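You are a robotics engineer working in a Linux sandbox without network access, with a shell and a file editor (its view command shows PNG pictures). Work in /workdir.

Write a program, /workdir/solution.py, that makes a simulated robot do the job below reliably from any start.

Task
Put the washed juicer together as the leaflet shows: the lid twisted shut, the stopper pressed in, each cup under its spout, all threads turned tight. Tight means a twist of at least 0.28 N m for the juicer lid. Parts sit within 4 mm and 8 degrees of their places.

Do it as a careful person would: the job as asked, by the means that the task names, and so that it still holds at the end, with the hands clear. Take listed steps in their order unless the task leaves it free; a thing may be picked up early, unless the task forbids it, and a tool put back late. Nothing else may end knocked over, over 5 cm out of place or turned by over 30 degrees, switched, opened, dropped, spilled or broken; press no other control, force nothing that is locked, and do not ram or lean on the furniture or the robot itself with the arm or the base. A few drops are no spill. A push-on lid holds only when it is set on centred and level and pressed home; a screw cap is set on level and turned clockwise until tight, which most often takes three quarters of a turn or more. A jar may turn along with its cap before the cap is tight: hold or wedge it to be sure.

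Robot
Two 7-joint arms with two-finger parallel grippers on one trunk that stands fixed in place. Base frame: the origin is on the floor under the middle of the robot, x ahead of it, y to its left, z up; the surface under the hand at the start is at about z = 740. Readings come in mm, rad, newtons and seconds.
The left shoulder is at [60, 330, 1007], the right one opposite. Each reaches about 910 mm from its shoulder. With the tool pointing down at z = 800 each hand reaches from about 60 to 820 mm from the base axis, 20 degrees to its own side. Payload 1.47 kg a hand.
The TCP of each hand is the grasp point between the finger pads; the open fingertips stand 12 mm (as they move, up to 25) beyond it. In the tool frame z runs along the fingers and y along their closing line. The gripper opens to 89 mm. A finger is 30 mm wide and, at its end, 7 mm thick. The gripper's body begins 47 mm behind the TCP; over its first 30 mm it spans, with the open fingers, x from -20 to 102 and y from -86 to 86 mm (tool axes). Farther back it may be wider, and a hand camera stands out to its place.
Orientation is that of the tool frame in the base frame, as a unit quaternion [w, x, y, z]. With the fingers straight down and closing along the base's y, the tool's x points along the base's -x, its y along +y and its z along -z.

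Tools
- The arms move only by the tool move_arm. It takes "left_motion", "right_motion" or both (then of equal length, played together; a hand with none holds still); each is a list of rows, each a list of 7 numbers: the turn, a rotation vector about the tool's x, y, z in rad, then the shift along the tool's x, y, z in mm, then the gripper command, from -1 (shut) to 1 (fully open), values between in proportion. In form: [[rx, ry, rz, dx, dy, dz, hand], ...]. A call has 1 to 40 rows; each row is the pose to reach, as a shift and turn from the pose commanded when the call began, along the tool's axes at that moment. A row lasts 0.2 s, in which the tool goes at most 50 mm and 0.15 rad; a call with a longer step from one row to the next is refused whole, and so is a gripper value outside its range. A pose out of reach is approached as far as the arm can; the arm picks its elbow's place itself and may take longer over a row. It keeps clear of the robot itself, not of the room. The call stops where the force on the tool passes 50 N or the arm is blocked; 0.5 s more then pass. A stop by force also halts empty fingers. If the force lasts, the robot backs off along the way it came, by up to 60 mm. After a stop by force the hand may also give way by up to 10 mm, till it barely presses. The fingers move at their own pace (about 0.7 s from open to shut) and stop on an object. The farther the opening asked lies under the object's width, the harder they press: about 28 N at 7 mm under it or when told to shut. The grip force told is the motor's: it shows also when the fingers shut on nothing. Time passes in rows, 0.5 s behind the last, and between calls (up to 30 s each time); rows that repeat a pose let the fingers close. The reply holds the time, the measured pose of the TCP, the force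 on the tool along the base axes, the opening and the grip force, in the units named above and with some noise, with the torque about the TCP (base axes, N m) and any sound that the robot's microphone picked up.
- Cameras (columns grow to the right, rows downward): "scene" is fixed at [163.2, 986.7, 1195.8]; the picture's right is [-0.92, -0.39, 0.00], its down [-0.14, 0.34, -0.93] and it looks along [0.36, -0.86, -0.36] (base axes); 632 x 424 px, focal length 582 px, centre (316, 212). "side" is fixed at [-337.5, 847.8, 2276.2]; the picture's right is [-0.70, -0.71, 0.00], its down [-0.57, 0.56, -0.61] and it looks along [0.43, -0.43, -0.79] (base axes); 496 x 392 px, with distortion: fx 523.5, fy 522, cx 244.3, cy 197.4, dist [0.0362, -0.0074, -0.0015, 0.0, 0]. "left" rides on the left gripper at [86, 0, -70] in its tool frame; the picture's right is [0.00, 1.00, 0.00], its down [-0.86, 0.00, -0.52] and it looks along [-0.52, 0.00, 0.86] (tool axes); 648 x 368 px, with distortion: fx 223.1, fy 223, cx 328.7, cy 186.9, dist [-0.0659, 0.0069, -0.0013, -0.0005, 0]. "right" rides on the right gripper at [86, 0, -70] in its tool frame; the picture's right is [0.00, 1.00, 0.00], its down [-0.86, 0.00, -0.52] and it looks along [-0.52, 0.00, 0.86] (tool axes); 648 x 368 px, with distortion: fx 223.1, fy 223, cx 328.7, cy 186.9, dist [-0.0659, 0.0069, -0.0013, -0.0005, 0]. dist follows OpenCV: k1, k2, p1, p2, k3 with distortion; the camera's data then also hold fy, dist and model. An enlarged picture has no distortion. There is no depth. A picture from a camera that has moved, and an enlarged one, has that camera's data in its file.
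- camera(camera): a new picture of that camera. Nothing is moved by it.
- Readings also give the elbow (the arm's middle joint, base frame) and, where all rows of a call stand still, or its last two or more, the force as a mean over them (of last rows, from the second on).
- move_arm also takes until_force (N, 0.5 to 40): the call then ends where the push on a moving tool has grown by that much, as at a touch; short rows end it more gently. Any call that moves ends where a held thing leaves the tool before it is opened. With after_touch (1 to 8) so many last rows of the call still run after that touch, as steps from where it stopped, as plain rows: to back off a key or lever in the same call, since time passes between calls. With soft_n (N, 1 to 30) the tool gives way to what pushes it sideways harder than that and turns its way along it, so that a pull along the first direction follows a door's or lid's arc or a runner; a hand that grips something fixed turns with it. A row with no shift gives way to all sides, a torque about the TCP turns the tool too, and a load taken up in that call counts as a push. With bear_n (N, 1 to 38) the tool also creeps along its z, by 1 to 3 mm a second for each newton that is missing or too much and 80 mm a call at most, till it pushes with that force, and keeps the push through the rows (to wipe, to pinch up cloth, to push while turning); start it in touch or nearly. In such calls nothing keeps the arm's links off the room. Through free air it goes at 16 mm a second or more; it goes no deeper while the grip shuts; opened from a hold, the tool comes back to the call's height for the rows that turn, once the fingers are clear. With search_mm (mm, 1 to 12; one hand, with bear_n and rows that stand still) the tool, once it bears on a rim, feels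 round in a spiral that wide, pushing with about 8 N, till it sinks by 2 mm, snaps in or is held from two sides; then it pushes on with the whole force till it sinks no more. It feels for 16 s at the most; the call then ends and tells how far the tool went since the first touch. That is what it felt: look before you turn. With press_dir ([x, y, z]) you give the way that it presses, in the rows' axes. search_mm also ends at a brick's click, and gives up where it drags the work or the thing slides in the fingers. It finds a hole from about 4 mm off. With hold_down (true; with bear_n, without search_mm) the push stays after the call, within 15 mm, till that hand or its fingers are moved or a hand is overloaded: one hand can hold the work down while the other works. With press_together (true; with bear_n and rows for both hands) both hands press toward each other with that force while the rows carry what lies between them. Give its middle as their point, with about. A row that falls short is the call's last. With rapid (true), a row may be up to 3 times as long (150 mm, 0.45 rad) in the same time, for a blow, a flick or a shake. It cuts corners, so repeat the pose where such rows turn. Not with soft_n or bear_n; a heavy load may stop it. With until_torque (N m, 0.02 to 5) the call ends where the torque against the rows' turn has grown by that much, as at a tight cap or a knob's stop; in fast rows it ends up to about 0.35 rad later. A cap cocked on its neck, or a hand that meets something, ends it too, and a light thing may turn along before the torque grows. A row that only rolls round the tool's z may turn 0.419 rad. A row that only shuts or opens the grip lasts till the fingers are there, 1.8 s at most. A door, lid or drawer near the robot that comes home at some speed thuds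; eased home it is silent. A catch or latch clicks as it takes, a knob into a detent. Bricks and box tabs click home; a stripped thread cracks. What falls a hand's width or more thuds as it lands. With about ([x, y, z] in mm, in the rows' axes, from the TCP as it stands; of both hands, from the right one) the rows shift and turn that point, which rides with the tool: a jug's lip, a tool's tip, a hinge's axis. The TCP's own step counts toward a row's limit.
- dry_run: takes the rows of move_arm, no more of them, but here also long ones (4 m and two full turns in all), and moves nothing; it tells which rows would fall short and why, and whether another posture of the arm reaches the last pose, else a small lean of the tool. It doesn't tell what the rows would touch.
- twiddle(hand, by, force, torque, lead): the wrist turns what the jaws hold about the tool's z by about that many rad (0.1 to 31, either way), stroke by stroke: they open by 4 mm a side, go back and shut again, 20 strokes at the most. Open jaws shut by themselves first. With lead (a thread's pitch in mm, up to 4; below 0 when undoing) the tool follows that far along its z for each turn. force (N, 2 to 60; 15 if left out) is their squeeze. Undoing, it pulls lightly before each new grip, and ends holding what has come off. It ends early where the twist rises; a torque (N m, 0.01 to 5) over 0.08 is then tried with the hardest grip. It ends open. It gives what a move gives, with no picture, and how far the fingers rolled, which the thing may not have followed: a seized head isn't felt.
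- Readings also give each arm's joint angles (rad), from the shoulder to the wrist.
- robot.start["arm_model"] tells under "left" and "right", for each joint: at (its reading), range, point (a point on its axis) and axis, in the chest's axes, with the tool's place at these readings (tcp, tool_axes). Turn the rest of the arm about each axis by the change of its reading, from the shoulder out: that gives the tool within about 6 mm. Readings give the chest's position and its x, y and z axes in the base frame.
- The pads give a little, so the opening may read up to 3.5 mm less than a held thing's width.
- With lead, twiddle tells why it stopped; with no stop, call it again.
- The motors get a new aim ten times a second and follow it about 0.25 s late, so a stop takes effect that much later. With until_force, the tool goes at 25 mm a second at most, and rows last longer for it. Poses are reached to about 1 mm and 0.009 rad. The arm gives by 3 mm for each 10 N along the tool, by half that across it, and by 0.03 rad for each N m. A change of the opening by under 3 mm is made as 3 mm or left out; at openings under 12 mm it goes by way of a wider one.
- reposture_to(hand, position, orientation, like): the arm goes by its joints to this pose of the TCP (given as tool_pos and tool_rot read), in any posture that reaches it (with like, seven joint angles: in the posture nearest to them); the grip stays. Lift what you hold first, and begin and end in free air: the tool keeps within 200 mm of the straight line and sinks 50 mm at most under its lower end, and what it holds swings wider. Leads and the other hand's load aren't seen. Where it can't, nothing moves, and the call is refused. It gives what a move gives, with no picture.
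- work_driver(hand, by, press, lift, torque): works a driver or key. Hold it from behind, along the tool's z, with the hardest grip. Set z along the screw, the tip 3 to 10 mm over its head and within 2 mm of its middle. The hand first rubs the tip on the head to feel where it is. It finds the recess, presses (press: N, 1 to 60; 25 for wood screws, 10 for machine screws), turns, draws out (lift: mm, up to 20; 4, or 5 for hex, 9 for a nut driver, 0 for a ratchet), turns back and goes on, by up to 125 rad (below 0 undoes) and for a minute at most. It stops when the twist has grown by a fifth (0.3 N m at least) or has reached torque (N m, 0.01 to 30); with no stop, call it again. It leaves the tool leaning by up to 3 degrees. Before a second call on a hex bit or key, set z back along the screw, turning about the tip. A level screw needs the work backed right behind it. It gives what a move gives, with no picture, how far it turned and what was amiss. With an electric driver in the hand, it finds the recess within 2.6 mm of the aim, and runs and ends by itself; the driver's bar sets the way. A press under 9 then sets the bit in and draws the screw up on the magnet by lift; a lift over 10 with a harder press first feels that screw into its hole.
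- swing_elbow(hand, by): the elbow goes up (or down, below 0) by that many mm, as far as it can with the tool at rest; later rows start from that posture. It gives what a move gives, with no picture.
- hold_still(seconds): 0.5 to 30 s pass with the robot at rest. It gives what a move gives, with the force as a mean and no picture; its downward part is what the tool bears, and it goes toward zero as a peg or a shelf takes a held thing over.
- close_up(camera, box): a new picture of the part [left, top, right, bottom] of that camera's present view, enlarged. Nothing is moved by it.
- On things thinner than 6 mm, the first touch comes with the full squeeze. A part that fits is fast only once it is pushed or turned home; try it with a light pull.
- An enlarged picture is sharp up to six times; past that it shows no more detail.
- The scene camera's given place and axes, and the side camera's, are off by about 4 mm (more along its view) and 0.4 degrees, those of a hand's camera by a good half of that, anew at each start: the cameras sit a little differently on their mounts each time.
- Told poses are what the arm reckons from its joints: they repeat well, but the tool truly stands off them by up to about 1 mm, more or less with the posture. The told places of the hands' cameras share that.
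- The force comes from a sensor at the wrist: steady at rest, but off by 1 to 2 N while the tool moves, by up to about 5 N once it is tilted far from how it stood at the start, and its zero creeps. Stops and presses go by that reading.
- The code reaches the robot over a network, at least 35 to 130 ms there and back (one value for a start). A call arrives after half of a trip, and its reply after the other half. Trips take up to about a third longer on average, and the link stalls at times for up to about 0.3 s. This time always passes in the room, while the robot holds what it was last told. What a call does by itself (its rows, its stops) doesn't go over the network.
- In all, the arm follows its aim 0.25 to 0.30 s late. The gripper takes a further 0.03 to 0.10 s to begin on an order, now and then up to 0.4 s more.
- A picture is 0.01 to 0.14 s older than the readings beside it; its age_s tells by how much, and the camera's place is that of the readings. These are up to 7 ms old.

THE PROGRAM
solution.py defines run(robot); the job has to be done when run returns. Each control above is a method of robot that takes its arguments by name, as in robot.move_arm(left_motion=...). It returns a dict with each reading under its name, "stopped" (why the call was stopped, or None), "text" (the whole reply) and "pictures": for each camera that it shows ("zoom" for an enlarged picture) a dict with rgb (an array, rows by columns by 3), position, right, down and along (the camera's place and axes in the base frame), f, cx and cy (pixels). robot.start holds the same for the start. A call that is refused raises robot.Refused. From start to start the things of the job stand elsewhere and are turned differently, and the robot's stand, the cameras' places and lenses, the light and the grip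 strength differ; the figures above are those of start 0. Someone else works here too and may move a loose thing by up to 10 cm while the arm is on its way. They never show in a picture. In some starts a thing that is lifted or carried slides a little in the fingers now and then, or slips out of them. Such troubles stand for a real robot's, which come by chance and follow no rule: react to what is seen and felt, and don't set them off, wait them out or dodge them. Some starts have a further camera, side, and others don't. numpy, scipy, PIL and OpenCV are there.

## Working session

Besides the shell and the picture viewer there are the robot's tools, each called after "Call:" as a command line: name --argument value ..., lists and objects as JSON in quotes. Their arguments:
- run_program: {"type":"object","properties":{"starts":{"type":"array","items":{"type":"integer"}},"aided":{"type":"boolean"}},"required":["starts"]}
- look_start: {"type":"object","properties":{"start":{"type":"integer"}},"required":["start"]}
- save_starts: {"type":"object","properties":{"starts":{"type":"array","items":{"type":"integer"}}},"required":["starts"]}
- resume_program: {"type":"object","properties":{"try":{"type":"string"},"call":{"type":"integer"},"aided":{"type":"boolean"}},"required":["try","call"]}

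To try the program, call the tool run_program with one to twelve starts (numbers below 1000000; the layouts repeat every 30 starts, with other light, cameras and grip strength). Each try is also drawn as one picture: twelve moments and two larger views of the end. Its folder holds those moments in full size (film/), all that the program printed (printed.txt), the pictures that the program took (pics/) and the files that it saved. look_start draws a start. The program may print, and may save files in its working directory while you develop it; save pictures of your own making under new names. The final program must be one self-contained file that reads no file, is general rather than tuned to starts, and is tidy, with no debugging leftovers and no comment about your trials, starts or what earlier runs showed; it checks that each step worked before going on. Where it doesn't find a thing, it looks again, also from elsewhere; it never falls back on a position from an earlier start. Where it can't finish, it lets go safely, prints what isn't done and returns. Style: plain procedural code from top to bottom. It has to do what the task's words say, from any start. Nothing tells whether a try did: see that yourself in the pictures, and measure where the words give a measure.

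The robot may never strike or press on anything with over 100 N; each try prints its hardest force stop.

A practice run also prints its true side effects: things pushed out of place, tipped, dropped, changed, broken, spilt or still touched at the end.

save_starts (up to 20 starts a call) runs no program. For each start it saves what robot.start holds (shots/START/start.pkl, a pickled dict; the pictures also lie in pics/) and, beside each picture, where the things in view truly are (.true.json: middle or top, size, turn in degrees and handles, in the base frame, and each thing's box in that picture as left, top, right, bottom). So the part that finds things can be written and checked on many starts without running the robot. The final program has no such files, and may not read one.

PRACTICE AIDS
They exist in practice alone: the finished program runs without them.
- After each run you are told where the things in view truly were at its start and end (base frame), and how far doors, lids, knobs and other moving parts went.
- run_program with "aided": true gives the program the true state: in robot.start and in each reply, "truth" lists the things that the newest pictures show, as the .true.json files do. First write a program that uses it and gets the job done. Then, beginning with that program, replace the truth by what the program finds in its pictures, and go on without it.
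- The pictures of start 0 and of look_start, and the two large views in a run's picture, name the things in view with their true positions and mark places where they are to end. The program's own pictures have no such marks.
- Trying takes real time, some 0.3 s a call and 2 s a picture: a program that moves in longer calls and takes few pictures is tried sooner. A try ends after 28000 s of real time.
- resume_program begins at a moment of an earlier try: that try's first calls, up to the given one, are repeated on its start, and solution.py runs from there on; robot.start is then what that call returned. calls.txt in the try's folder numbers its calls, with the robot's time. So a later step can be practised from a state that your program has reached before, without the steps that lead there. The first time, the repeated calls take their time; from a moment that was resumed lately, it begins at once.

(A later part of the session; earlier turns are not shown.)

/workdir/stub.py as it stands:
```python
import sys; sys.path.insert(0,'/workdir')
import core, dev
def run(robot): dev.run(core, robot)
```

Call:
run_program --starts '[242,243,244,246,248,250,252,254,255,257,258,259]'

```text
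start 242: the program ran to its end; ended at 887 s after 657 calls; force stops 0; side effects: none; picture: runs/047_start242/film.png
truly, at the start (base frame, mm): juicer motor middle [549.0, 118.0, 825.0], turned -88.0 degrees; black pulp cup middle [388.0, 333.0, 794.0], turned -90.0 degrees; white juice cup middle [386.0, -300.0, 794.0], turned -90.0 degrees; juicing bowl middle [600.0, 425.0, 777.0], turned -90.0 degrees; orange shaft seal middle [506.0, -105.0, 748.0], turned -90.0 degrees; white wiper cage middle [608.0, -132.0, 776.0], turned -90.0 degrees; juicer strainer middle [611.0, -280.0, 782.0], turned -90.0 degrees; brown auger middle [486.0, 355.0, 784.0], turned -90.0 degrees; black hopper middle [405.0, -130.0, 765.0], turned -90.0 degrees; red pusher middle [490.0, -300.0, 790.0], turned -90.0 degrees; orange pulp gate middle [463.0, -227.0, 762.0], turned -90.0 degrees; juicer lid middle [418.0, 488.0, 798.0], turned -90.0 degrees; orange juice stopper middle [496.0, -170.0, 757.0], turned -90.0 degrees; blue tray middle [508.0, 425.0, 746.0], turned -90.0 degrees; green tray middle [508.0, -205.0, 748.0], turned -90.0 degrees
truly, at the end (base frame, mm): juicer motor middle [550.0, 118.0, 825.0], turned -88.0 degrees; black pulp cup middle [545.0, 222.0, 800.0], turned -148.0 degrees; white juice cup middle [554.0, 14.0, 800.0], turned -28.0 degrees; juicing bowl middle [550.0, 118.0, 898.0], turned -88.0 degrees; orange shaft seal middle [550.0, 118.0, 881.0], turned -45.0 degrees; white wiper cage middle [551.0, 117.0, 909.0], turned -88.0 degrees; juicer strainer middle [550.0, 117.0, 915.0], turned -87.0 degrees; brown auger middle [550.0, 119.0, 927.0], turned -88.0 degrees; black hopper middle [551.0, 118.0, 1034.0], turned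 -59.0 degrees; red pusher middle [552.0, 117.0, 1024.0], turned -101.0 degrees; orange pulp gate middle [547.0, 217.0, 907.0], turned -88.0 degrees; juicer lid middle [550.0, 118.0, 975.0], turned 44.0 degrees; orange juice stopper middle [554.0, 20.0, 905.0], turned -70.0 degrees; tea towel middle [100.0, -575.0, 999.0], its own corners [[316.0, -569.0, 847.0], [-103.0, -563.0, 833.0], [-112.0, -582.0, 852.0], [295.0, -591.0, 835.0]], 6% lying open
The juicer is put together.

start 243: the program ran to its end; ended at 913 s after 667 calls; force stops 0; side effects: none; picture: runs/047_start243/film.png
truly, at the start (base frame, mm): juicer motor middle [544.0, 48.0, 825.0], turned -87.0 degrees; black pulp cup middle [397.0, 277.0, 794.0], turned -87.0 degrees; white juice cup middle [386.0, -350.0, 794.0], turned -90.0 degrees; juicing bowl middle [604.0, 380.0, 777.0], turned -87.0 degrees; orange shaft seal middle [506.0, -155.0, 748.0], turned -90.0 degrees; white wiper cage middle [608.0, -182.0, 776.0], turned -90.0 degrees; juicer strainer middle [611.0, -330.0, 782.0], turned -90.0 degrees; brown auger middle [494.0, 304.0, 784.0], turned -87.0 degrees; black hopper middle [405.0, -180.0, 765.0], turned -90.0 degrees; red pusher middle [490.0, -350.0, 790.0], turned -90.0 degrees; orange pulp gate middle [463.0, -277.0, 762.0], turned -90.0 degrees; juicer lid middle [419.0, 433.0, 798.0], turned -87.0 degrees; orange juice stopper middle [496.0, -220.0, 757.0], turned -90.0 degrees; green tray middle [508.0, -255.0, 748.0], turned -90.0 degrees; blue tray middle [512.0, 375.0, 746.0], turned -87.0 degrees
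truly, at the end (base frame, mm): juicer motor middle [544.0, 48.0, 825.0], turned -87.0 degrees; black pulp cup middle [539.0, 151.0, 800.0], turned -127.0 degrees; white juice cup middle [550.0, -57.0, 800.0], turned -27.0 degrees; juicing bowl middle [544.0, 47.0, 898.0], turned -89.0 degrees; orange shaft seal middle [544.0, 47.0, 881.0], turned -57.0 degrees; white wiper cage middle [544.0, 46.0, 909.0], turned -89.0 degrees; juicer strainer middle [544.0, 46.0, 915.0], turned -59.0 degrees; brown auger middle [544.0, 49.0, 927.0], turned -88.0 degrees; black hopper middle [544.0, 48.0, 1034.0], turned -73.0 degrees; red pusher middle [544.0, 48.0, 1024.0], turned -118.0 degrees; orange pulp gate middle [542.0, 146.0, 907.0], turned -89.0 degrees; juicer lid middle [544.0, 47.0, 975.0], turned 61.0 degrees; orange juice stopper middle [546.0, -51.0, 905.0], turned -73.0 degrees; tea towel middle [100.0, -625.0, 999.0], its own corners [[316.0, -619.0, 847.0], [-103.0, -613.0, 833.0], [-112.0, -632.0, 852.0], [295.0, -641.0, 835.0]], 6% lying open
The juicer is put together.

start 244: the program ran to its end; ended at 926 s after 667 calls; force stops 0; side effects: none; picture: runs/047_start244/film.png
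truly, at the start (base frame, mm): juicer motor middle [592.0, 61.0, 825.0], turned -87.0 degrees; black pulp cup middle [421.0, 281.0, 794.0], turned -90.0 degrees; white juice cup middle [436.0, -350.0, 794.0], turned -90.0 degrees; juicing bowl middle [633.0, 373.0, 777.0], turned -90.0 degrees; orange shaft seal middle [556.0, -155.0, 748.0], turned -90.0 degrees; white wiper cage middle [658.0, -182.0, 776.0], turned -90.0 degrees; juicer strainer middle [661.0, -330.0, 782.0], turned -90.0 degrees; brown auger middle [519.0, 303.0, 784.0], turned -90.0 degrees; black hopper middle [455.0, -180.0, 765.0], turned -90.0 degrees; red pusher middle [540.0, -350.0, 790.0], turned -90.0 degrees; orange pulp gate middle [513.0, -277.0, 762.0], turned -90.0 degrees; juicer lid middle [451.0, 436.0, 798.0], turned -90.0 degrees; orange juice stopper middle [546.0, -220.0, 757.0], turned -90.0 degrees; green tray middle [558.0, -255.0, 748.0], turned -90.0 degrees; blue tray middle [541.0, 373.0, 746.0], turned -90.0 degrees
truly, at the end (base frame, mm): juicer motor middle [592.0, 61.0, 825.0], turned -87.0 degrees; black pulp cup middle [586.0, 165.0, 800.0], turned -132.0 degrees; white juice cup middle [597.0, -43.0, 800.0], turned -27.0 degrees; juicing bowl middle [592.0, 60.0, 898.0], turned -87.0 degrees; orange shaft seal middle [592.0, 60.0, 881.0], turned -59.0 degrees; white wiper cage middle [591.0, 61.0, 909.0], turned -87.0 degrees; juicer strainer middle [591.0, 62.0, 915.0], turned -10.0 degrees; brown auger middle [592.0, 61.0, 927.0], turned -88.0 degrees; black hopper middle [591.0, 61.0, 1034.0], turned -101.0 degrees; red pusher middle [591.0, 62.0, 1024.0], turned -85.0 degrees; orange pulp gate middle [587.0, 159.0, 907.0], turned -86.0 degrees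; juicer lid middle [592.0, 60.0, 975.0], turned 60.0 degrees; orange juice stopper middle [597.0, -37.0, 905.0], turned -70.0 degrees; tea towel middle [150.0, -625.0, 999.0], its own corners [[366.0, -619.0, 847.0], [-53.0, -613.0, 833.0], [-62.0, -632.0, 852.0], [345.0, -641.0, 835.0]], 6% lying open
The juicer is put together.

start 246: the program ran to its end; ended at 934 s after 687 calls; force stops 0; side effects: none; picture: runs/047_start246/film.png
truly, at the start (base frame, mm): juicer motor middle [646.0, 104.0, 825.0], turned -99.0 degrees; black pulp cup middle [475.0, 329.0, 794.0], turned -90.0 degrees; white juice cup middle [486.0, -300.0, 794.0], turned -90.0 degrees; juicing bowl middle [687.0, 420.0, 777.0], turned -90.0 degrees; orange shaft seal middle [606.0, -105.0, 748.0], turned -90.0 degrees; white wiper cage middle [708.0, -132.0, 776.0], turned -90.0 degrees; juicer strainer middle [711.0, -280.0, 782.0], turned -90.0 degrees; brown auger middle [573.0, 351.0, 784.0], turned -90.0 degrees; black hopper middle [505.0, -130.0, 765.0], turned -90.0 degrees; red pusher middle [590.0, -300.0, 790.0], turned -90.0 degrees; orange pulp gate middle [563.0, -227.0, 762.0], turned -90.0 degrees; juicer lid middle [505.0, 484.0, 798.0], turned -90.0 degrees; orange juice stopper middle [596.0, -170.0, 757.0], turned -90.0 degrees; blue tray middle [595.0, 420.0, 746.0], turned -90.0 degrees; green tray middle [608.0, -205.0, 748.0], turned -90.0 degrees; tea towel middle [200.0, -575.0, 999.0], its own corners [[415.0, -569.0, 847.0], [-3.0, -563.0, 833.0], [-12.0, -582.0, 852.0], [395.0, -591.0, 835.0]], 6% lying open
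truly, at the end (base frame, mm): juicer motor middle [647.0, 104.0, 825.0], turned -99.0 degrees; black pulp cup middle [662.0, 206.0, 800.0], turned -159.0 degrees; white juice cup middle [631.0, 2.0, 800.0], turned -38.0 degrees; juicing bowl middle [646.0, 103.0, 898.0], turned -101.0 degrees; orange shaft seal middle [647.0, 103.0, 881.0], turned -132.0 degrees; white wiper cage middle [647.0, 104.0, 909.0], turned -100.0 degrees; juicer strainer middle [645.0, 104.0, 915.0], turned -26.0 degrees; brown auger middle [647.0, 104.0, 927.0], turned -99.0 degrees; black hopper middle [646.0, 104.0, 1034.0], turned -38.0 degrees; red pusher middle [647.0, 104.0, 1024.0], turned -9.0 degrees; orange pulp gate middle [665.0, 200.0, 907.0], turned -101.0 degrees; juicer lid middle [646.0, 103.0, 975.0], turned 60.0 degrees; orange juice stopper middle [628.0, 7.0, 905.0], turned -84.0 degrees; tea towel middle [200.0, -575.0, 999.0], its own corners [[415.0, -569.0, 847.0], [-3.0, -563.0, 833.0], [-12.0, -582.0, 852.0], [395.0, -591.0, 835.0]], 6% lying open
The juicer is put together.

start 248: the program ran to its end; ended at 918 s after 666 calls; force stops 0; side effects: none; picture: runs/047_start248/film.png
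truly, at the start (base frame, mm): juicer motor middle [539.0, 115.0, 825.0], turned -85.0 degrees; black pulp cup middle [392.0, 336.0, 794.0], turned -91.0 degrees; white juice cup middle [386.0, -300.0, 794.0], turned -90.0 degrees; juicing bowl middle [606.0, 423.0, 777.0], turned -91.0 degrees; orange shaft seal middle [506.0, -105.0, 748.0], turned -90.0 degrees; white wiper cage middle [608.0, -132.0, 776.0], turned -90.0 degrees; juicer strainer middle [611.0, -280.0, 782.0], turned -90.0 degrees; brown auger middle [490.0, 356.0, 784.0], turned -91.0 degrees; black hopper middle [405.0, -130.0, 765.0], turned -90.0 degrees; red pusher middle [490.0, -300.0, 790.0], turned -90.0 degrees; orange pulp gate middle [463.0, -227.0, 762.0], turned -90.0 degrees; juicer lid middle [425.0, 490.0, 798.0], turned -91.0 degrees; orange juice stopper middle [496.0, -170.0, 757.0], turned -90.0 degrees; blue tray middle [514.0, 425.0, 746.0], turned -91.0 degrees; green tray middle [508.0, -205.0, 748.0], turned -90.0 degrees
truly, at the end (base frame, mm): juicer motor middle [539.0, 115.0, 825.0], turned -85.0 degrees; black pulp cup middle [529.0, 219.0, 800.0], turned -145.0 degrees; white juice cup middle [548.0, 11.0, 800.0], turned -25.0 degrees; juicing bowl middle [539.0, 114.0, 898.0], turned -86.0 degrees; orange shaft seal middle [538.0, 114.0, 881.0], turned -42.0 degrees; white wiper cage middle [540.0, 114.0, 909.0], turned -85.0 degrees; juicer strainer middle [541.0, 114.0, 915.0], turned -87.0 degrees; brown auger middle [539.0, 115.0, 927.0], turned -81.0 degrees; black hopper middle [538.0, 114.0, 1034.0], turned -55.0 degrees; red pusher middle [539.0, 114.0, 1024.0], turned -130.0 degrees; orange pulp gate middle [532.0, 213.0, 907.0], turned -87.0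 degrees; juicer lid middle [539.0, 114.0, 975.0], turned 42.0 degrees; orange juice stopper middle [545.0, 16.0, 905.0], turned -71.0 degrees; tea towel middle [100.0, -575.0, 999.0], its own corners [[316.0, -569.0, 847.0], [-103.0, -563.0, 833.0], [-112.0, -582.0, 852.0], [295.0, -591.0, 835.0]], 6% lying open
The juicer is put together.

start 250: the program ran to its end; ended at 993 s after 715 calls; force stops 0; side effects: none; picture: runs/047_start250/film.png
truly, at the start (base frame, mm): juicer motor middle [638.0, 100.0, 825.0], turned -93.0 degrees; black pulp cup middle [487.0, 315.0, 794.0], turned -88.0 degrees; white juice cup middle [486.0, -300.0, 794.0], turned -90.0 degrees; juicing bowl middle [696.0, 412.0, 777.0], turned -88.0 degrees; orange shaft seal middle [606.0, -105.0, 748.0], turned -90.0 degrees; white wiper cage middle [708.0, -132.0, 776.0], turned -90.0 degrees; juicer strainer middle [711.0, -280.0, 782.0], turned -90.0 degrees; brown auger middle [584.0, 339.0, 784.0], turned -88.0 degrees; black hopper middle [505.0, -130.0, 765.0], turned -90.0 degrees; red pusher middle [590.0, -300.0, 790.0], turned -90.0 degrees; orange pulp gate middle [563.0, -227.0, 762.0], turned -90.0 degrees; juicer lid middle [512.0, 470.0, 798.0], turned -88.0 degrees; orange juice stopper middle [596.0, -170.0, 757.0], turned -90.0 degrees; tea towel middle [203.0, -574.0, 999.0], its own corners [[422.0, -571.0, 845.0], [-2.0, -563.0, 834.0], [-19.0, -579.0, 851.0], [408.0, -593.0, 835.0]], 6% lying open
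truly, at the end (base frame, mm): juicer motor middle [638.0, 100.0, 825.0], turned -93.0 degrees; black pulp cup middle [644.0, 205.0, 800.0], turned -152.0 degrees; white juice cup middle [634.0, -5.0, 800.0], turned -33.0 degrees; juicing bowl middle [638.0, 99.0, 898.0], turned -95.0 degrees; orange shaft seal middle [638.0, 100.0, 881.0], turned -128.0 degrees; white wiper cage middle [637.0, 100.0, 909.0], turned -95.0 degrees; juicer strainer middle [637.0, 101.0, 915.0], turned -35.0 degrees; brown auger middle [638.0, 101.0, 927.0], turned -93.0 degrees; black hopper middle [638.0, 100.0, 1034.0], turned -48.0 degrees; red pusher middle [639.0, 100.0, 1024.0], turned -18.0 degrees; orange pulp gate middle [646.0, 198.0, 907.0], turned -96.0 degrees; juicer lid middle [638.0, 99.0, 975.0], turned 66.0 degrees; orange juice stopper middle [630.0, 2.0, 905.0], turned -78.0 degrees; tea towel middle [203.0, -575.0, 999.0], its own corners [[421.0, -563.0, 845.0], [-1.0, -563.0, 834.0], [-19.0, -582.0, 851.0], [409.0, -593.0, 835.0]], 6% lying open
The juicer is put together.

start 252: the program ran to its end; ended at 1121 s after 833 calls; force stops 0; side effects: none; picture: runs/047_start252/film.png
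truly, at the start (base frame, mm): juicer motor middle [546.0, -30.0, 825.0], turned -89.0 degrees; black pulp cup middle [388.0, 183.0, 794.0], turned -90.0 degrees; white juice cup middle [387.0, -443.0, 794.0], turned -93.0 degrees; juicing bowl middle [600.0, 275.0, 777.0], turned -90.0 degrees; orange shaft seal middle [517.0, -254.0, 748.0], turned -93.0 degrees; white wiper cage middle [618.0, -286.0, 776.0], turned -93.0 degrees; juicer strainer middle [613.0, -434.0, 782.0], turned -93.0 degrees; brown auger middle [486.0, 205.0, 784.0], turned -90.0 degrees; black hopper middle [415.0, -274.0, 765.0], turned -93.0 degrees; red pusher middle [491.0, -448.0, 790.0], turned -93.0 degrees; orange pulp gate middle [468.0, -374.0, 762.0], turned -93.0 degrees; juicer lid middle [418.0, 338.0, 798.0], turned -90.0 degrees; orange juice stopper middle [504.0, -319.0, 757.0], turned -93.0 degrees; green tray middle [514.0, -354.0, 748.0], turned -93.0 degrees; blue tray middle [508.0, 275.0, 746.0], turned -90.0 degrees
truly, at the end (base frame, mm): juicer motor middle [546.0, -30.0, 825.0], turned -89.0 degrees; black pulp cup middle [543.0, 74.0, 800.0], turned -119.0 degrees; white juice cup middle [548.0, -135.0, 800.0], turned -17.0 degrees; juicing bowl middle [546.0, -31.0, 898.0], turned -91.0 degrees; orange shaft seal middle [546.0, -31.0, 881.0], turned -64.0 degrees; white wiper cage middle [547.0, -31.0, 909.0], turned -91.0 degrees; juicer strainer middle [547.0, -32.0, 915.0], turned -48.0 degrees; brown auger middle [546.0, -31.0, 927.0], turned -89.0 degrees; black hopper middle [546.0, -30.0, 1034.0], turned -63.0 degrees; red pusher middle [547.0, -30.0, 1024.0], turned -107.0 degrees; orange pulp gate middle [547.0, 68.0, 907.0], turned -91.0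 degrees; juicer lid middle [546.0, -31.0, 975.0], turned 53.0 degrees; orange juice stopper middle [545.0, -129.0, 905.0], turned -79.0 degrees; tea towel middle [100.0, -725.0, 999.0], its own corners [[316.0, -719.0, 847.0], [-103.0, -713.0, 833.0], [-112.0, -732.0, 852.0], [295.0, -741.0, 835.0]], 6% lying open
The juicer is put together.

start 254: the program ran to its end; ended at 921 s after 684 calls; force stops 0; side effects: none; picture: runs/047_start254/film.png
truly, at the start (base frame, mm): juicer motor middle [553.0, 66.0, 825.0], turned -85.0 degrees; black pulp cup middle [388.0, 283.0, 794.0], turned -90.0 degrees; white juice cup middle [386.0, -350.0, 794.0], turned -90.0 degrees; juicing bowl middle [600.0, 375.0, 777.0], turned -90.0 degrees; orange shaft seal middle [506.0, -155.0, 748.0], turned -90.0 degrees; white wiper cage middle [608.0, -182.0, 776.0], turned -90.0 degrees; juicer strainer middle [611.0, -330.0, 782.0], turned -90.0 degrees; brown auger middle [486.0, 305.0, 784.0], turned -90.0 degrees; black hopper middle [405.0, -180.0, 765.0], turned -90.0 degrees; red pusher middle [490.0, -350.0, 790.0], turned -90.0 degrees; orange pulp gate middle [463.0, -277.0, 762.0], turned -90.0 degrees; juicer lid middle [418.0, 438.0, 798.0], turned -90.0 degrees; orange juice stopper middle [496.0, -220.0, 757.0], turned -90.0 degrees; green tray middle [508.0, -255.0, 748.0], turned -90.0 degrees
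truly, at the end (base frame, mm): juicer motor middle [553.0, 66.0, 825.0], turned -85.0 degrees; black pulp cup middle [543.0, 169.0, 800.0], turned -135.0 degrees; white juice cup middle [562.0, -39.0, 800.0], turned -25.0 degrees; juicing bowl middle [554.0, 65.0, 898.0], turned -87.0 degrees; orange shaft seal middle [554.0, 65.0, 881.0], turned -59.0 degrees; white wiper cage middle [555.0, 65.0, 909.0], turned -85.0 degrees; juicer strainer middle [556.0, 65.0, 915.0], turned -69.0 degrees; brown auger middle [554.0, 65.0, 927.0], turned -86.0 degrees; black hopper middle [554.0, 66.0, 1034.0], turned -100.0 degrees; red pusher middle [554.0, 66.0, 1024.0], turned -71.0 degrees; orange pulp gate middle [548.0, 164.0, 907.0], turned -87.0 degrees; juicer lid middle [554.0, 65.0, 975.0], turned 60.0 degrees; orange juice stopper middle [560.0, -33.0, 905.0], turned -72.0 degrees; tea towel middle [100.0, -625.0, 999.0], its own corners [[315.0, -619.0, 847.0], [-103.0, -613.0, 833.0], [-112.0, -632.0, 852.0], [295.0, -641.0, 835.0]], 6% lying open
black cup: the black cup is not where it was
The juicer is put together.

start 255: the program ran to its end; ended at 862 s after 641 calls; force stops 0; side effects: none; picture: runs/047_start255/film.png
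truly, at the start (base frame, mm): juicer motor middle [605.0, 63.0, 825.0], turned -88.0 degrees; black pulp cup middle [440.0, 282.0, 794.0], turned -89.0 degrees; white juice cup middle [436.0, -350.0, 794.0], turned -90.0 degrees; juicing bowl middle [651.0, 376.0, 777.0], turned -89.0 degrees; orange shaft seal middle [556.0, -155.0, 748.0], turned -90.0 degrees; white wiper cage middle [658.0, -182.0, 776.0], turned -90.0 degrees; juicer strainer middle [661.0, -330.0, 782.0], turned -90.0 degrees; brown auger middle [538.0, 305.0, 784.0], turned -89.0 degrees; black hopper middle [455.0, -180.0, 765.0], turned -90.0 degrees; red pusher middle [540.0, -350.0, 790.0], turned -90.0 degrees; orange pulp gate middle [513.0, -277.0, 762.0], turned -90.0 degrees; juicer lid middle [468.0, 437.0, 798.0], turned -89.0 degrees; orange juice stopper middle [546.0, -220.0, 757.0], turned -90.0 degrees; green tray middle [558.0, -255.0, 748.0], turned -90.0 degrees
truly, at the end (base frame, mm): juicer motor middle [605.0, 63.0, 825.0], turned -88.0 degrees; black pulp cup middle [603.0, 167.0, 800.0], turned -148.0 degrees; white juice cup middle [607.0, -41.0, 800.0], turned -28.0 degrees; juicing bowl middle [605.0, 62.0, 898.0], turned -90.0 degrees; orange shaft seal middle [605.0, 62.0, 881.0], turned -62.0 degrees; white wiper cage middle [604.0, 62.0, 909.0], turned -89.0 degrees; juicer strainer middle [605.0, 62.0, 915.0], turned -105.0 degrees; brown auger middle [605.0, 62.0, 927.0], turned -86.0 degrees; black hopper middle [606.0, 63.0, 1034.0], turned -59.0 degrees; red pusher middle [605.0, 64.0, 1024.0], turned -104.0 degrees; orange pulp gate middle [606.0, 161.0, 907.0], turned -90.0 degrees; juicer lid middle [605.0, 62.0, 975.0], turned 61.0 degrees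; orange juice stopper middle [604.0, -36.0, 905.0], turned -75.0 degrees; tea towel middle [150.0, -625.0, 999.0], its own corners [[366.0, -619.0, 847.0], [-53.0, -613.0, 833.0], [-62.0, -632.0, 852.0], [345.0, -641.0, 835.0]], 6% lying open
The juicer is put together.

start 257: the program ran to its end; ended at 976 s after 694 calls; force stops 0; side effects: none; picture: runs/047_start257/film.png
truly, at the start (base frame, mm): juicer motor middle [657.0, 61.0, 825.0], turned -74.0 degrees; black pulp cup middle [488.0, 283.0, 794.0], turned -90.0 degrees; white juice cup middle [486.0, -350.0, 794.0], turned -90.0 degrees; juicing bowl middle [700.0, 375.0, 777.0], turned -90.0 degrees; orange shaft seal middle [606.0, -155.0, 748.0], turned -90.0 degrees; white wiper cage middle [708.0, -182.0, 776.0], turned -90.0 degrees; juicer strainer middle [711.0, -330.0, 782.0], turned -90.0 degrees; brown auger middle [586.0, 305.0, 784.0], turned -90.0 degrees; black hopper middle [505.0, -180.0, 765.0], turned -90.0 degrees; red pusher middle [590.0, -350.0, 790.0], turned -90.0 degrees; orange pulp gate middle [563.0, -277.0, 762.0], turned -90.0 degrees; juicer lid middle [518.0, 438.0, 798.0], turned -90.0 degrees; orange juice stopper middle [596.0, -220.0, 757.0], turned -90.0 degrees; green tray middle [608.0, -255.0, 748.0], turned -90.0 degrees
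truly, at the end (base frame, mm): juicer motor middle [657.0, 61.0, 825.0], turned -74.0 degrees; black pulp cup middle [630.0, 162.0, 800.0], turned -135.0 degrees; white juice cup middle [684.0, -40.0, 800.0], turned -14.0 degrees; juicing bowl middle [657.0, 61.0, 898.0], turned -76.0 degrees; orange shaft seal middle [657.0, 61.0, 881.0], turned -49.0 degrees; white wiper cage middle [657.0, 60.0, 909.0], turned -82.0 degrees; juicer strainer middle [658.0, 61.0, 915.0], turned -90.0 degrees; brown auger middle [657.0, 61.0, 927.0], turned -72.0 degrees; black hopper middle [657.0, 62.0, 1034.0], turned -120.0 degrees; red pusher middle [657.0, 63.0, 1024.0], turned -15.0 degrees; orange pulp gate middle [632.0, 157.0, 907.0], turned -76.0 degrees; juicer lid middle [657.0, 61.0, 975.0], turned 56.0 degrees; orange juice stopper middle [682.0, -34.0, 905.0], turned -72.0 degrees; tea towel middle [200.0, -625.0, 999.0], its own corners [[416.0, -619.0, 847.0], [-3.0, -613.0, 833.0], [-12.0, -632.0, 852.0], [395.0, -641.0, 835.0]], 6% lying open
The juicer is put together.

start 258: the program ran to its end; ended at 972 s after 720 calls; force stops 0; side effects: none; picture: runs/047_start258/film.png
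truly, at the start (base frame, mm): juicer motor middle [642.0, 69.0, 825.0], turned -85.0 degrees; black pulp cup middle [488.0, 283.0, 794.0], turned -90.0 degrees; white juice cup middle [486.0, -350.0, 794.0], turned -90.0 degrees; juicing bowl middle [700.0, 375.0, 777.0], turned -90.0 degrees; orange shaft seal middle [606.0, -155.0, 748.0], turned -90.0 degrees; white wiper cage middle [708.0, -182.0, 776.0], turned -90.0 degrees; juicer strainer middle [711.0, -330.0, 782.0], turned -90.0 degrees; brown auger middle [586.0, 305.0, 784.0], turned -90.0 degrees; black hopper middle [505.0, -180.0, 765.0], turned -90.0 degrees; red pusher middle [590.0, -350.0, 790.0], turned -90.0 degrees; orange pulp gate middle [563.0, -277.0, 762.0], turned -90.0 degrees; juicer lid middle [518.0, 438.0, 798.0], turned -90.0 degrees; orange juice stopper middle [596.0, -220.0, 757.0], turned -90.0 degrees; blue tray middle [608.0, 375.0, 746.0], turned -90.0 degrees
truly, at the end (base frame, mm): juicer motor middle [642.0, 69.0, 825.0], turned -85.0 degrees; black pulp cup middle [633.0, 173.0, 800.0], turned -145.0 degrees; white juice cup middle [651.0, -35.0, 800.0], turned -25.0 degrees; juicing bowl middle [642.0, 68.0, 898.0], turned -87.0 degrees; orange shaft seal middle [642.0, 68.0, 881.0], turned -60.0 degrees; white wiper cage middle [641.0, 69.0, 909.0], turned -85.0 degrees; juicer strainer middle [640.0, 70.0, 915.0], turned -26.0 degrees; brown auger middle [642.0, 69.0, 927.0], turned -85.0 degrees; black hopper middle [641.0, 69.0, 1034.0], turned -55.0 degrees; red pusher middle [640.0, 69.0, 1024.0], turned 2.0 degrees; orange pulp gate middle [636.0, 167.0, 907.0], turned -86.0 degrees; juicer lid middle [642.0, 68.0, 975.0], turned 59.0 degrees; orange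 juice stopper middle [648.0, -30.0, 905.0], turned -83.0 degrees; tea towel middle [200.0, -625.0, 999.0], its own corners [[416.0, -619.0, 847.0], [-3.0, -613.0, 833.0], [-12.0, -632.0, 852.0], [395.0, -641.0, 835.0]], 6% lying open
The juicer is put together.

start 259: the program ran to its end; ended at 1015 s after 696 calls; force stops 0; side effects: none; picture: runs/047_start259/film.png
truly, at the start (base frame, mm): juicer motor middle [541.0, 106.0, 825.0], turned -94.0 degrees; black pulp cup middle [393.0, 328.0, 794.0], turned -90.0 degrees; white juice cup middle [386.0, -300.0, 794.0], turned -90.0 degrees; juicing bowl middle [606.0, 419.0, 777.0], turned -90.0 degrees; orange shaft seal middle [506.0, -105.0, 748.0], turned -90.0 degrees; white wiper cage middle [608.0, -132.0, 776.0], turned -90.0 degrees; juicer strainer middle [611.0, -280.0, 782.0], turned -90.0 degrees; brown auger middle [491.0, 349.0, 784.0], turned -90.0 degrees; black hopper middle [405.0, -130.0, 765.0], turned -90.0 degrees; red pusher middle [490.0, -300.0, 790.0], turned -90.0 degrees; orange pulp gate middle [463.0, -227.0, 762.0], turned -90.0 degrees; juicer lid middle [424.0, 483.0, 798.0], turned -90.0 degrees; orange juice stopper middle [496.0, -170.0, 757.0], turned -90.0 degrees; green tray middle [508.0, -205.0, 748.0], turned -90.0 degrees
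truly, at the end (base frame, mm): juicer motor middle [542.0, 106.0, 825.0], turned -94.0 degrees; black pulp cup middle [549.0, 210.0, 800.0], turned -174.0 degrees; white juice cup middle [533.0, 3.0, 800.0], turned -34.0 degrees; juicing bowl middle [541.0, 105.0, 898.0], turned -94.0 degrees; orange shaft seal middle [541.0, 106.0, 881.0], turned -48.0 degrees; white wiper cage middle [541.0, 104.0, 909.0], turned -95.0 degrees; juicer strainer middle [541.0, 104.0, 915.0], turned -79.0 degrees; brown auger middle [541.0, 106.0, 927.0], turned -97.0 degrees; black hopper middle [541.0, 105.0, 1034.0], turned -93.0 degrees; red pusher middle [541.0, 104.0, 1024.0], turned -89.0 degrees; orange pulp gate middle [548.0, 204.0, 907.0], turned -95.0 degrees; juicer lid middle [541.0, 105.0, 975.0], turned 52.0 degrees; orange juice stopper middle [534.0, 8.0, 905.0], turned -79.0 degrees; tea towel middle [100.0, -575.0, 999.0], its own corners [[315.0, -569.0, 847.0], [-103.0, -563.0, 833.0], [-112.0, -582.0, 852.0], [295.0, -591.0, 835.0]], 6% lying open
black cup: the black cup is not where it was
The juicer is put together.
```

```bash
cd /workdir; for s in 252 250 255; do echo $s; grep -n close_up runs/047_start$s/calls.txt | awk '{printf "%s@%d ", $1,$2}' | sed 's/[0-9]*://g'; echo; done
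```

```text
252
13@15 16@18 20@22 23@25 28@49 31@52 37@58 40@61 46@68 49@71 54@77 57@79 65@92 69@95 73@99 76@102 80@105 89@118 92@121 96@125 100@129 103@132 111@142 114@144 123@157 124@157 125@158 128@165 140@181 141@182 145@187 148@190 153@196 156@200 161@207 164@210 170@216 173@219 179@228 182@231 187@237 190@239 195@247 198@249 209@263 210@264 211@265 214@271 226@287 227@287 230@290 233@293 239@301 242@303 247@310 250@313 256@320 259@322 265@331 268@334 273@340 276@343 282@353 287@358 299@375 300@376 301@376 305@381 316@402 317@403 321@408 324@412 329@418 332@420 337@429 340@431 346@439 349@442 356@452 360@455 370@468 371@469 372@469 376@474 397@501 398@501 402@507 406@510 425@537 426@537 427@538 431@541 453@571 454@572 464@585 468@590 491@623 492@624 493@624 496@627 520@672 521@673 528@683 533@687 543@701 544@702 545@702 548@705 560@726 561@727 566@733 570@737 583@756 584@757 585@758 589@762 602@785 603@785 610@794 615@800 626@816 627@817 628@818 632@824 651@864 652@865 657@871 661@875 672@893 673@894 674@895 678@902 747@1005 748@1006 756@1017 761@1022 770@1036 771@1036 772@1037 776@1040 789@1057 790@1058 795@1065 799@1070 810@1086 811@1086 812@1087 816@1091 827@1112 828@1113 
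250
13@16 16@19 21@25 24@27 31@56 34@59 37@62 40@65 43@68 53@83 57@87 60@91 63@94 67@97 76@111 80@114 91@129 92@130 93@130 96@137 109@154 110@154 118@165 121@168 132@183 133@184 134@184 137@191 148@207 149@208 157@220 162@225 173@240 174@242 175@242 178@246 187@265 188@266 192@271 198@278 208@291 209@292 210@292 214@296 235@324 236@325 245@337 249@341 269@370 270@370 271@371 275@374 295@405 296@405 306@419 311@424 333@456 334@457 335@457 338@461 354@483 355@484 363@495 368@500 378@515 379@516 380@517 383@519 395@540 396@541 401@549 405@552 415@566 416@567 417@568 420@571 434@596 435@596 443@609 448@616 459@631 460@631 461@632 466@639 486@679 487@680 492@686 496@691 509@712 510@713 511@714 516@721 625@868 626@869 634@880 639@886 650@900 651@901 652@902 656@905 669@923 670@924 675@932 680@938 691@954 692@955 693@956 697@961 708@982 709@983 
255
7@10 10@13 15@18 18@21 25@49 29@53 33@57 37@62 41@65 50@78 54@81 58@85 62@88 65@91 73@102 76@104 86@117 87@118 88@118 91@126 101@140 102@140 108@148 111@151 121@164 122@165 123@165 126@171 138@187 139@187 147@198 152@203 162@216 163@217 164@217 167@221 178@240 179@240 188@253 192@256 201@267 202@268 203@268 207@272 228@299 229@299 234@306 237@309 258@338 259@338 260@339 264@342 284@370 285@370 295@383 300@388 324@421 325@422 326@422 330@425 346@447 347@448 355@458 361@464 371@476 372@476 373@477 376@479 387@499 388@500 393@507 397@512 407@526 408@527 409@527 412@530 426@554 427@555 435@565 439@571 450@588 451@588 452@589 457@594 467@609 468@610 473@617 477@621 490@641 491@642 492@643 497@650 552@740 553@741 561@751 566@756 577@772 578@773 579@773 583@777 596@794 597@795 602@803 606@808 617@823 618@824 619@825 623@830 634@851 635@852 
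```

View /workdir/runs/047_start252/film.png

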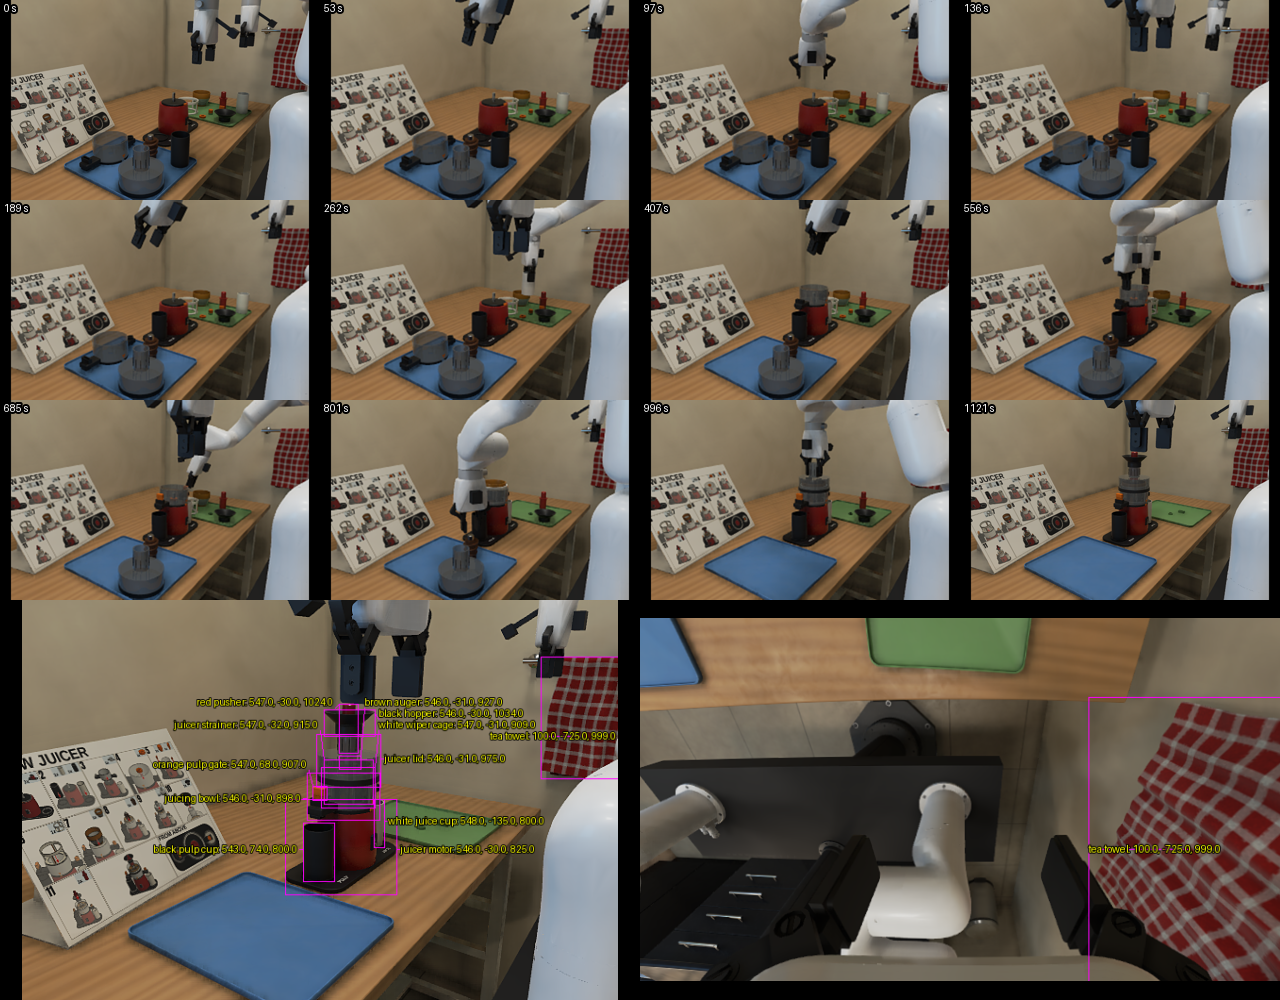

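```bash
cd /workdir; cp stub.py solution.py; cat vt.py
```

```text
import pickle,glob,numpy as np,cv2,tools,core as C,time
from PIL import Image
np.set_printoptions(precision=2,suppress=True,linewidth=190)
def logs(pat='runs/01[34]_*'):
    return {f.split('/')[-2]:pickle.load(open(f,'rb')) for f in sorted(glob.glob('/workdir/'+pat+'/log.pkl'))}
from scipy.spatial.transform import Rotation as Rot
NOM=C.frame(C.CAMERA_PLACE,C.CAMERA_AXES)
def view(l,mount=None,fromtool=True):
    C.world['mount']={l['hand']:NOM if mount is None else NOM@mount}
    r={}
    for h in C.HANDS:
        T=l['tool'][h]; x,y,z,w=Rot.from_matrix(T[:3,:3]).as_quat(); r[h+'_tool_pos']=T[:3,3]; r[h+'_tool_rot']=[w,x,y,z]; r[h+'_opening']=l['opening'][h]
    C.world['reading']=r
    v=C.make_view(l["hand"],l["pic"],l.get("dist",200)); v['rgb']=l['pic']['rgb'].astype(np.float32)
    return v
def six(T): return np.r_[T[:3,3],Rot.from_matrix(T[:3,:3]).as_rotvec(degrees=True)]
def overlay(v,model,pose,others={},gain=1.5,txt=None):
    rgb=v['rgb'] if 'rgb' in v else np.clip(v['image']**2-6,0,255)
    im=np.clip(255*(rgb/255.)**(1/gain),0,255).astype(np.uint8).copy()
    e,p=C.features(v,model,pose,others)
    if len(e):
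        aim,w=C.match_edges(v,e,pose,0.8); ok=np.abs(w).sum(1)>0
        for u,o in zip(C.project(v,e[:,:3],pose),ok):
            a,b=int(round(u[0])),int(round(u[1])); im[b:b+2,a:a+2]=(0,255,0) if o else (255,0,255)
    if txt: cv2.putText(im,txt,(3,14),0,0.5,(255,255,0),1)
    return im
def setup(log):
    C.world['table']=740.
    C.world['worktop']={h:C.worktop_colour([view(l) for l in log if l['tag']=='survey' and l['hand']==h]) for h in C.HANDS}
def rectv(v,T,z,xr,yr,s,gain=1.8,step=10,cyl=None):
    xs=np.arange(xr[0],xr[1],1/s); ys=np.arange(yr[1],yr[0],-1/s)
    X,Y=np.meshgrid(xs,ys)
    if cyl: P=np.dstack([cyl*np.cos(X/cyl),cyl*np.sin(X/cyl),Y])
    else: P=np.dstack([X,Y,0*X+z])
    im=C.sample(v['rgb'],C.project(v,P,T))
    im=np.clip(255*(im/255)**(1/gain),0,255).astype(np.uint8).copy(); ov=im.copy()
    for x in range(int(np.ceil(xr[0]/step))*step,int(xr[1]),step):
        a=int(round((x-xr[0])*s)); cv2.line(ov,(a,0),(a,len(ys)),(255,255,255),1); cv2.putText(im,str(x),(a+1,10),0,0.33,(255,255,0),1)
    for y in range(int(np.ceil(yr[0]/step))*step,int(yr[1]),step):
        b=int(round((yr[1]-y)*s)); cv2.line(ov,(0,b),(len(xs),b),(255,255,255),1); cv2.putText(im,str(y),(1,b-2),0,0.33,(255,255,0),1)
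    return cv2.addWeighted(im,0.8,ov,0.2,0)
def get(L,MM,k,tag,n):
    P,log=L[k]; l=[l for l in log if l['tag']==tag][0]; M,off=MM[k,l['hand']]
    return view(l,M,True),C.shifted(P[n],off)
def runlog(r):
    d=glob.glob('/workdir/runs/*'+r)[0]; D=pickle.load(open(d+'/log.pkl','rb')); return D
def lview(D,i):
    l=D['log'][i]; v=view(l,C.inverse(NOM)@l['mount']); C.world['worktop']=D['worktop']; C.world['table']=D['table']; v['id']=i; return v
```

Call:
run_program --starts '[252,257,204,230]' --aided true

```text
start 252: the program ran to its end; ended at 1031 s after 764 calls; force stops 0; side effects: none; picture: runs/048_start252/film.png
truly, at the start (base frame, mm): juicer motor middle [546.0, -30.0, 825.0], turned -89.0 degrees; black pulp cup middle [388.0, 183.0, 794.0], turned -90.0 degrees; white juice cup middle [387.0, -443.0, 794.0], turned -93.0 degrees; juicing bowl middle [600.0, 275.0, 777.0], turned -90.0 degrees; orange shaft seal middle [517.0, -254.0, 748.0], turned -93.0 degrees; white wiper cage middle [618.0, -286.0, 776.0], turned -93.0 degrees; juicer strainer middle [613.0, -434.0, 782.0], turned -93.0 degrees; brown auger middle [486.0, 205.0, 784.0], turned -90.0 degrees; black hopper middle [415.0, -274.0, 765.0], turned -93.0 degrees; red pusher middle [491.0, -448.0, 790.0], turned -93.0 degrees; orange pulp gate middle [468.0, -374.0, 762.0], turned -93.0 degrees; juicer lid middle [418.0, 338.0, 798.0], turned -90.0 degrees; orange juice stopper middle [504.0, -319.0, 757.0], turned -93.0 degrees; green tray middle [514.0, -354.0, 748.0], turned -93.0 degrees; blue tray middle [508.0, 275.0, 746.0], turned -90.0 degrees
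truly, at the end (base frame, mm): juicer motor middle [546.0, -30.0, 825.0], turned -89.0 degrees; black pulp cup middle [543.0, 75.0, 800.0], turned -119.0 degrees; white juice cup middle [549.0, -134.0, 800.0], turned -18.0 degrees; juicing bowl middle [547.0, -30.0, 898.0], turned -90.0 degrees; orange shaft seal middle [546.0, -31.0, 881.0], turned -64.0 degrees; white wiper cage middle [548.0, -31.0, 909.0], turned -90.0 degrees; juicer strainer middle [548.0, -31.0, 915.0], turned -49.0 degrees; brown auger middle [546.0, -31.0, 927.0], turned -87.0 degrees; black hopper middle [547.0, -29.0, 1034.0], turned -78.0 degrees; red pusher middle [546.0, -29.0, 1024.0], turned -32.0 degrees; orange pulp gate middle [548.0, 69.0, 907.0], turned -90.0 degrees; juicer lid middle [547.0, -30.0, 975.0], turned 72.0 degrees; orange juice stopper middle [546.0, -128.0, 905.0], turned -77.0 degrees; tea towel middle [100.0, -725.0, 999.0], its own corners [[316.0, -719.0, 847.0], [-103.0, -713.0, 833.0], [-112.0, -732.0, 852.0], [295.0, -741.0, 835.0]], 6% lying open
The juicer is put together.

start 257: the program ran to its end; ended at 997 s after 695 calls; force stops 0; side effects: none; picture: runs/048_start257/film.png
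truly, at the start (base frame, mm): juicer motor middle [657.0, 61.0, 825.0], turned -74.0 degrees; black pulp cup middle [488.0, 283.0, 794.0], turned -90.0 degrees; white juice cup middle [486.0, -350.0, 794.0], turned -90.0 degrees; juicing bowl middle [700.0, 375.0, 777.0], turned -90.0 degrees; orange shaft seal middle [606.0, -155.0, 748.0], turned -90.0 degrees; white wiper cage middle [708.0, -182.0, 776.0], turned -90.0 degrees; juicer strainer middle [711.0, -330.0, 782.0], turned -90.0 degrees; brown auger middle [586.0, 305.0, 784.0], turned -90.0 degrees; black hopper middle [505.0, -180.0, 765.0], turned -90.0 degrees; red pusher middle [590.0, -350.0, 790.0], turned -90.0 degrees; orange pulp gate middle [563.0, -277.0, 762.0], turned -90.0 degrees; juicer lid middle [518.0, 438.0, 798.0], turned -90.0 degrees; orange juice stopper middle [596.0, -220.0, 757.0], turned -90.0 degrees; green tray middle [608.0, -255.0, 748.0], turned -90.0 degrees
truly, at the end (base frame, mm): juicer motor middle [657.0, 61.0, 825.0], turned -74.0 degrees; black pulp cup middle [629.0, 161.0, 800.0], turned -134.0 degrees; white juice cup middle [685.0, -38.0, 800.0], turned -15.0 degrees; juicing bowl middle [657.0, 61.0, 898.0], turned -74.0 degrees; orange shaft seal middle [658.0, 61.0, 881.0], turned -45.0 degrees; white wiper cage middle [657.0, 61.0, 909.0], turned -71.0 degrees; juicer strainer middle [658.0, 60.0, 915.0], turned -90.0 degrees; brown auger middle [657.0, 61.0, 927.0], turned -14.0 degrees; black hopper middle [658.0, 62.0, 1034.0], turned -119.0 degrees; red pusher middle [658.0, 62.0, 1024.0], turned 15.0 degrees; orange pulp gate middle [629.0, 156.0, 907.0], turned -73.0 degrees; juicer lid middle [657.0, 61.0, 975.0], turned 58.0 degrees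; orange juice stopper middle [685.0, -33.0, 905.0], turned -74.0 degrees; tea towel middle [200.0, -625.0, 999.0], its own corners [[416.0, -619.0, 847.0], [-3.0, -613.0, 833.0], [-12.0, -632.0, 852.0], [395.0, -641.0, 835.0]], 6% lying open
The juicer is put together.

start 204: the program ran to its end; ended at 1117 s after 810 calls; force stops 0; side effects: none; picture: runs/048_start204/film.png
truly, at the start (base frame, mm): juicer motor middle [550.0, -33.0, 825.0], turned -92.0 degrees; black pulp cup middle [388.0, 183.0, 794.0], turned -90.0 degrees; white juice cup middle [386.0, -450.0, 794.0], turned -90.0 degrees; juicing bowl middle [600.0, 275.0, 777.0], turned -90.0 degrees; orange shaft seal middle [506.0, -255.0, 748.0], turned -90.0 degrees; white wiper cage middle [608.0, -282.0, 776.0], turned -90.0 degrees; juicer strainer middle [611.0, -430.0, 782.0], turned -90.0 degrees; brown auger middle [486.0, 205.0, 784.0], turned -90.0 degrees; black hopper middle [405.0, -280.0, 765.0], turned -90.0 degrees; red pusher middle [490.0, -450.0, 790.0], turned -90.0 degrees; orange pulp gate middle [463.0, -377.0, 762.0], turned -90.0 degrees; juicer lid middle [418.0, 338.0, 798.0], turned -90.0 degrees; orange juice stopper middle [496.0, -320.0, 757.0], turned -90.0 degrees; green tray middle [508.0, -355.0, 748.0], turned -90.0 degrees; blue tray middle [508.0, 275.0, 746.0], turned -90.0 degrees
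truly, at the end (base frame, mm): juicer motor middle [550.0, -33.0, 825.0], turned -92.0 degrees; black pulp cup middle [553.0, 71.0, 800.0], turned -122.0 degrees; white juice cup middle [547.0, -138.0, 800.0], turned -17.0 degrees; juicing bowl middle [551.0, -33.0, 898.0], turned -91.0 degrees; orange shaft seal middle [551.0, -33.0, 881.0], turned -58.0 degrees; white wiper cage middle [551.0, -33.0, 909.0], turned -95.0 degrees; juicer strainer middle [550.0, -34.0, 915.0], turned -43.0 degrees; brown auger middle [447.0, 41.0, 763.0], turned 156.0 degrees; black hopper middle [410.0, -132.0, 761.0], turned -60.0 degrees; red pusher middle [490.0, -450.0, 790.0], turned -90.0 degrees; orange pulp gate middle [552.0, 66.0, 907.0], turned -91.0 degrees; juicer lid middle [440.0, 500.0, 794.0], turned -60.0 degrees; orange juice stopper middle [550.0, -131.0, 905.0], turned -77.0 degrees; tea towel middle [100.0, -725.0, 999.0], its own corners [[316.0, -719.0, 847.0], [-103.0, -713.0, 833.0], [-112.0, -732.0, 852.0], [295.0, -741.0, 835.0]], 6% lying open
auger: the auger slipped out of the fingers
auger: the auger slipped out of the fingers
auger: the fingers met something on their way down
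auger: the fingers met something on their way down
auger: the fingers met something on their way down
Not done: auger, lid, hopper, pusher

start 230: the program ran to its end; ended at 994 s after 712 calls; force stops 0; side effects: none; picture: runs/048_start230/film.png
truly, at the start (base frame, mm): juicer motor middle [599.0, 127.0, 825.0], turned -90.0 degrees; black pulp cup middle [438.0, 333.0, 794.0], turned -90.0 degrees; white juice cup middle [433.0, -297.0, 794.0], turned -95.0 degrees; juicing bowl middle [650.0, 425.0, 777.0], turned -90.0 degrees; orange shaft seal middle [570.0, -114.0, 748.0], turned -95.0 degrees; white wiper cage middle [669.0, -150.0, 776.0], turned -95.0 degrees; juicer strainer middle [659.0, -298.0, 782.0], turned -95.0 degrees; brown auger middle [536.0, 355.0, 784.0], turned -90.0 degrees; black hopper middle [467.0, -129.0, 765.0], turned -95.0 degrees; red pusher middle [536.0, -307.0, 790.0], turned -95.0 degrees; orange pulp gate middle [516.0, -231.0, 762.0], turned -95.0 degrees; juicer lid middle [468.0, 488.0, 798.0], turned -90.0 degrees; orange juice stopper middle [554.0, -178.0, 757.0], turned -95.0 degrees; green tray middle [563.0, -214.0, 748.0], turned -95.0 degrees
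truly, at the end (base frame, mm): juicer motor middle [600.0, 127.0, 825.0], turned -90.0 degrees; black pulp cup middle [600.0, 230.0, 800.0], turned -150.0 degrees; white juice cup middle [600.0, 22.0, 800.0], turned -35.0 degrees; juicing bowl middle [600.0, 126.0, 898.0], turned -90.0 degrees; orange shaft seal middle [600.0, 126.0, 881.0], turned -67.0 degrees; white wiper cage middle [599.0, 125.0, 909.0], turned -92.0 degrees; juicer strainer middle [599.0, 126.0, 915.0], turned -20.0 degrees; brown auger middle [600.0, 127.0, 927.0], turned -90.0 degrees; black hopper middle [599.0, 126.0, 1034.0], turned -52.0 degrees; red pusher middle [598.0, 127.0, 1024.0], turned -5.0 degrees; orange pulp gate middle [600.0, 225.0, 907.0], turned -90.0 degrees; juicer lid middle [600.0, 126.0, 975.0], turned 60.0 degrees; orange juice stopper middle [599.0, 28.0, 905.0], turned -80.0 degrees; tea towel middle [150.0, -575.0, 999.0], its own corners [[366.0, -569.0, 847.0], [-53.0, -563.0, 833.0], [-62.0, -582.0, 852.0], [345.0, -591.0, 835.0]], 6% lying open
The juicer is put together.
```

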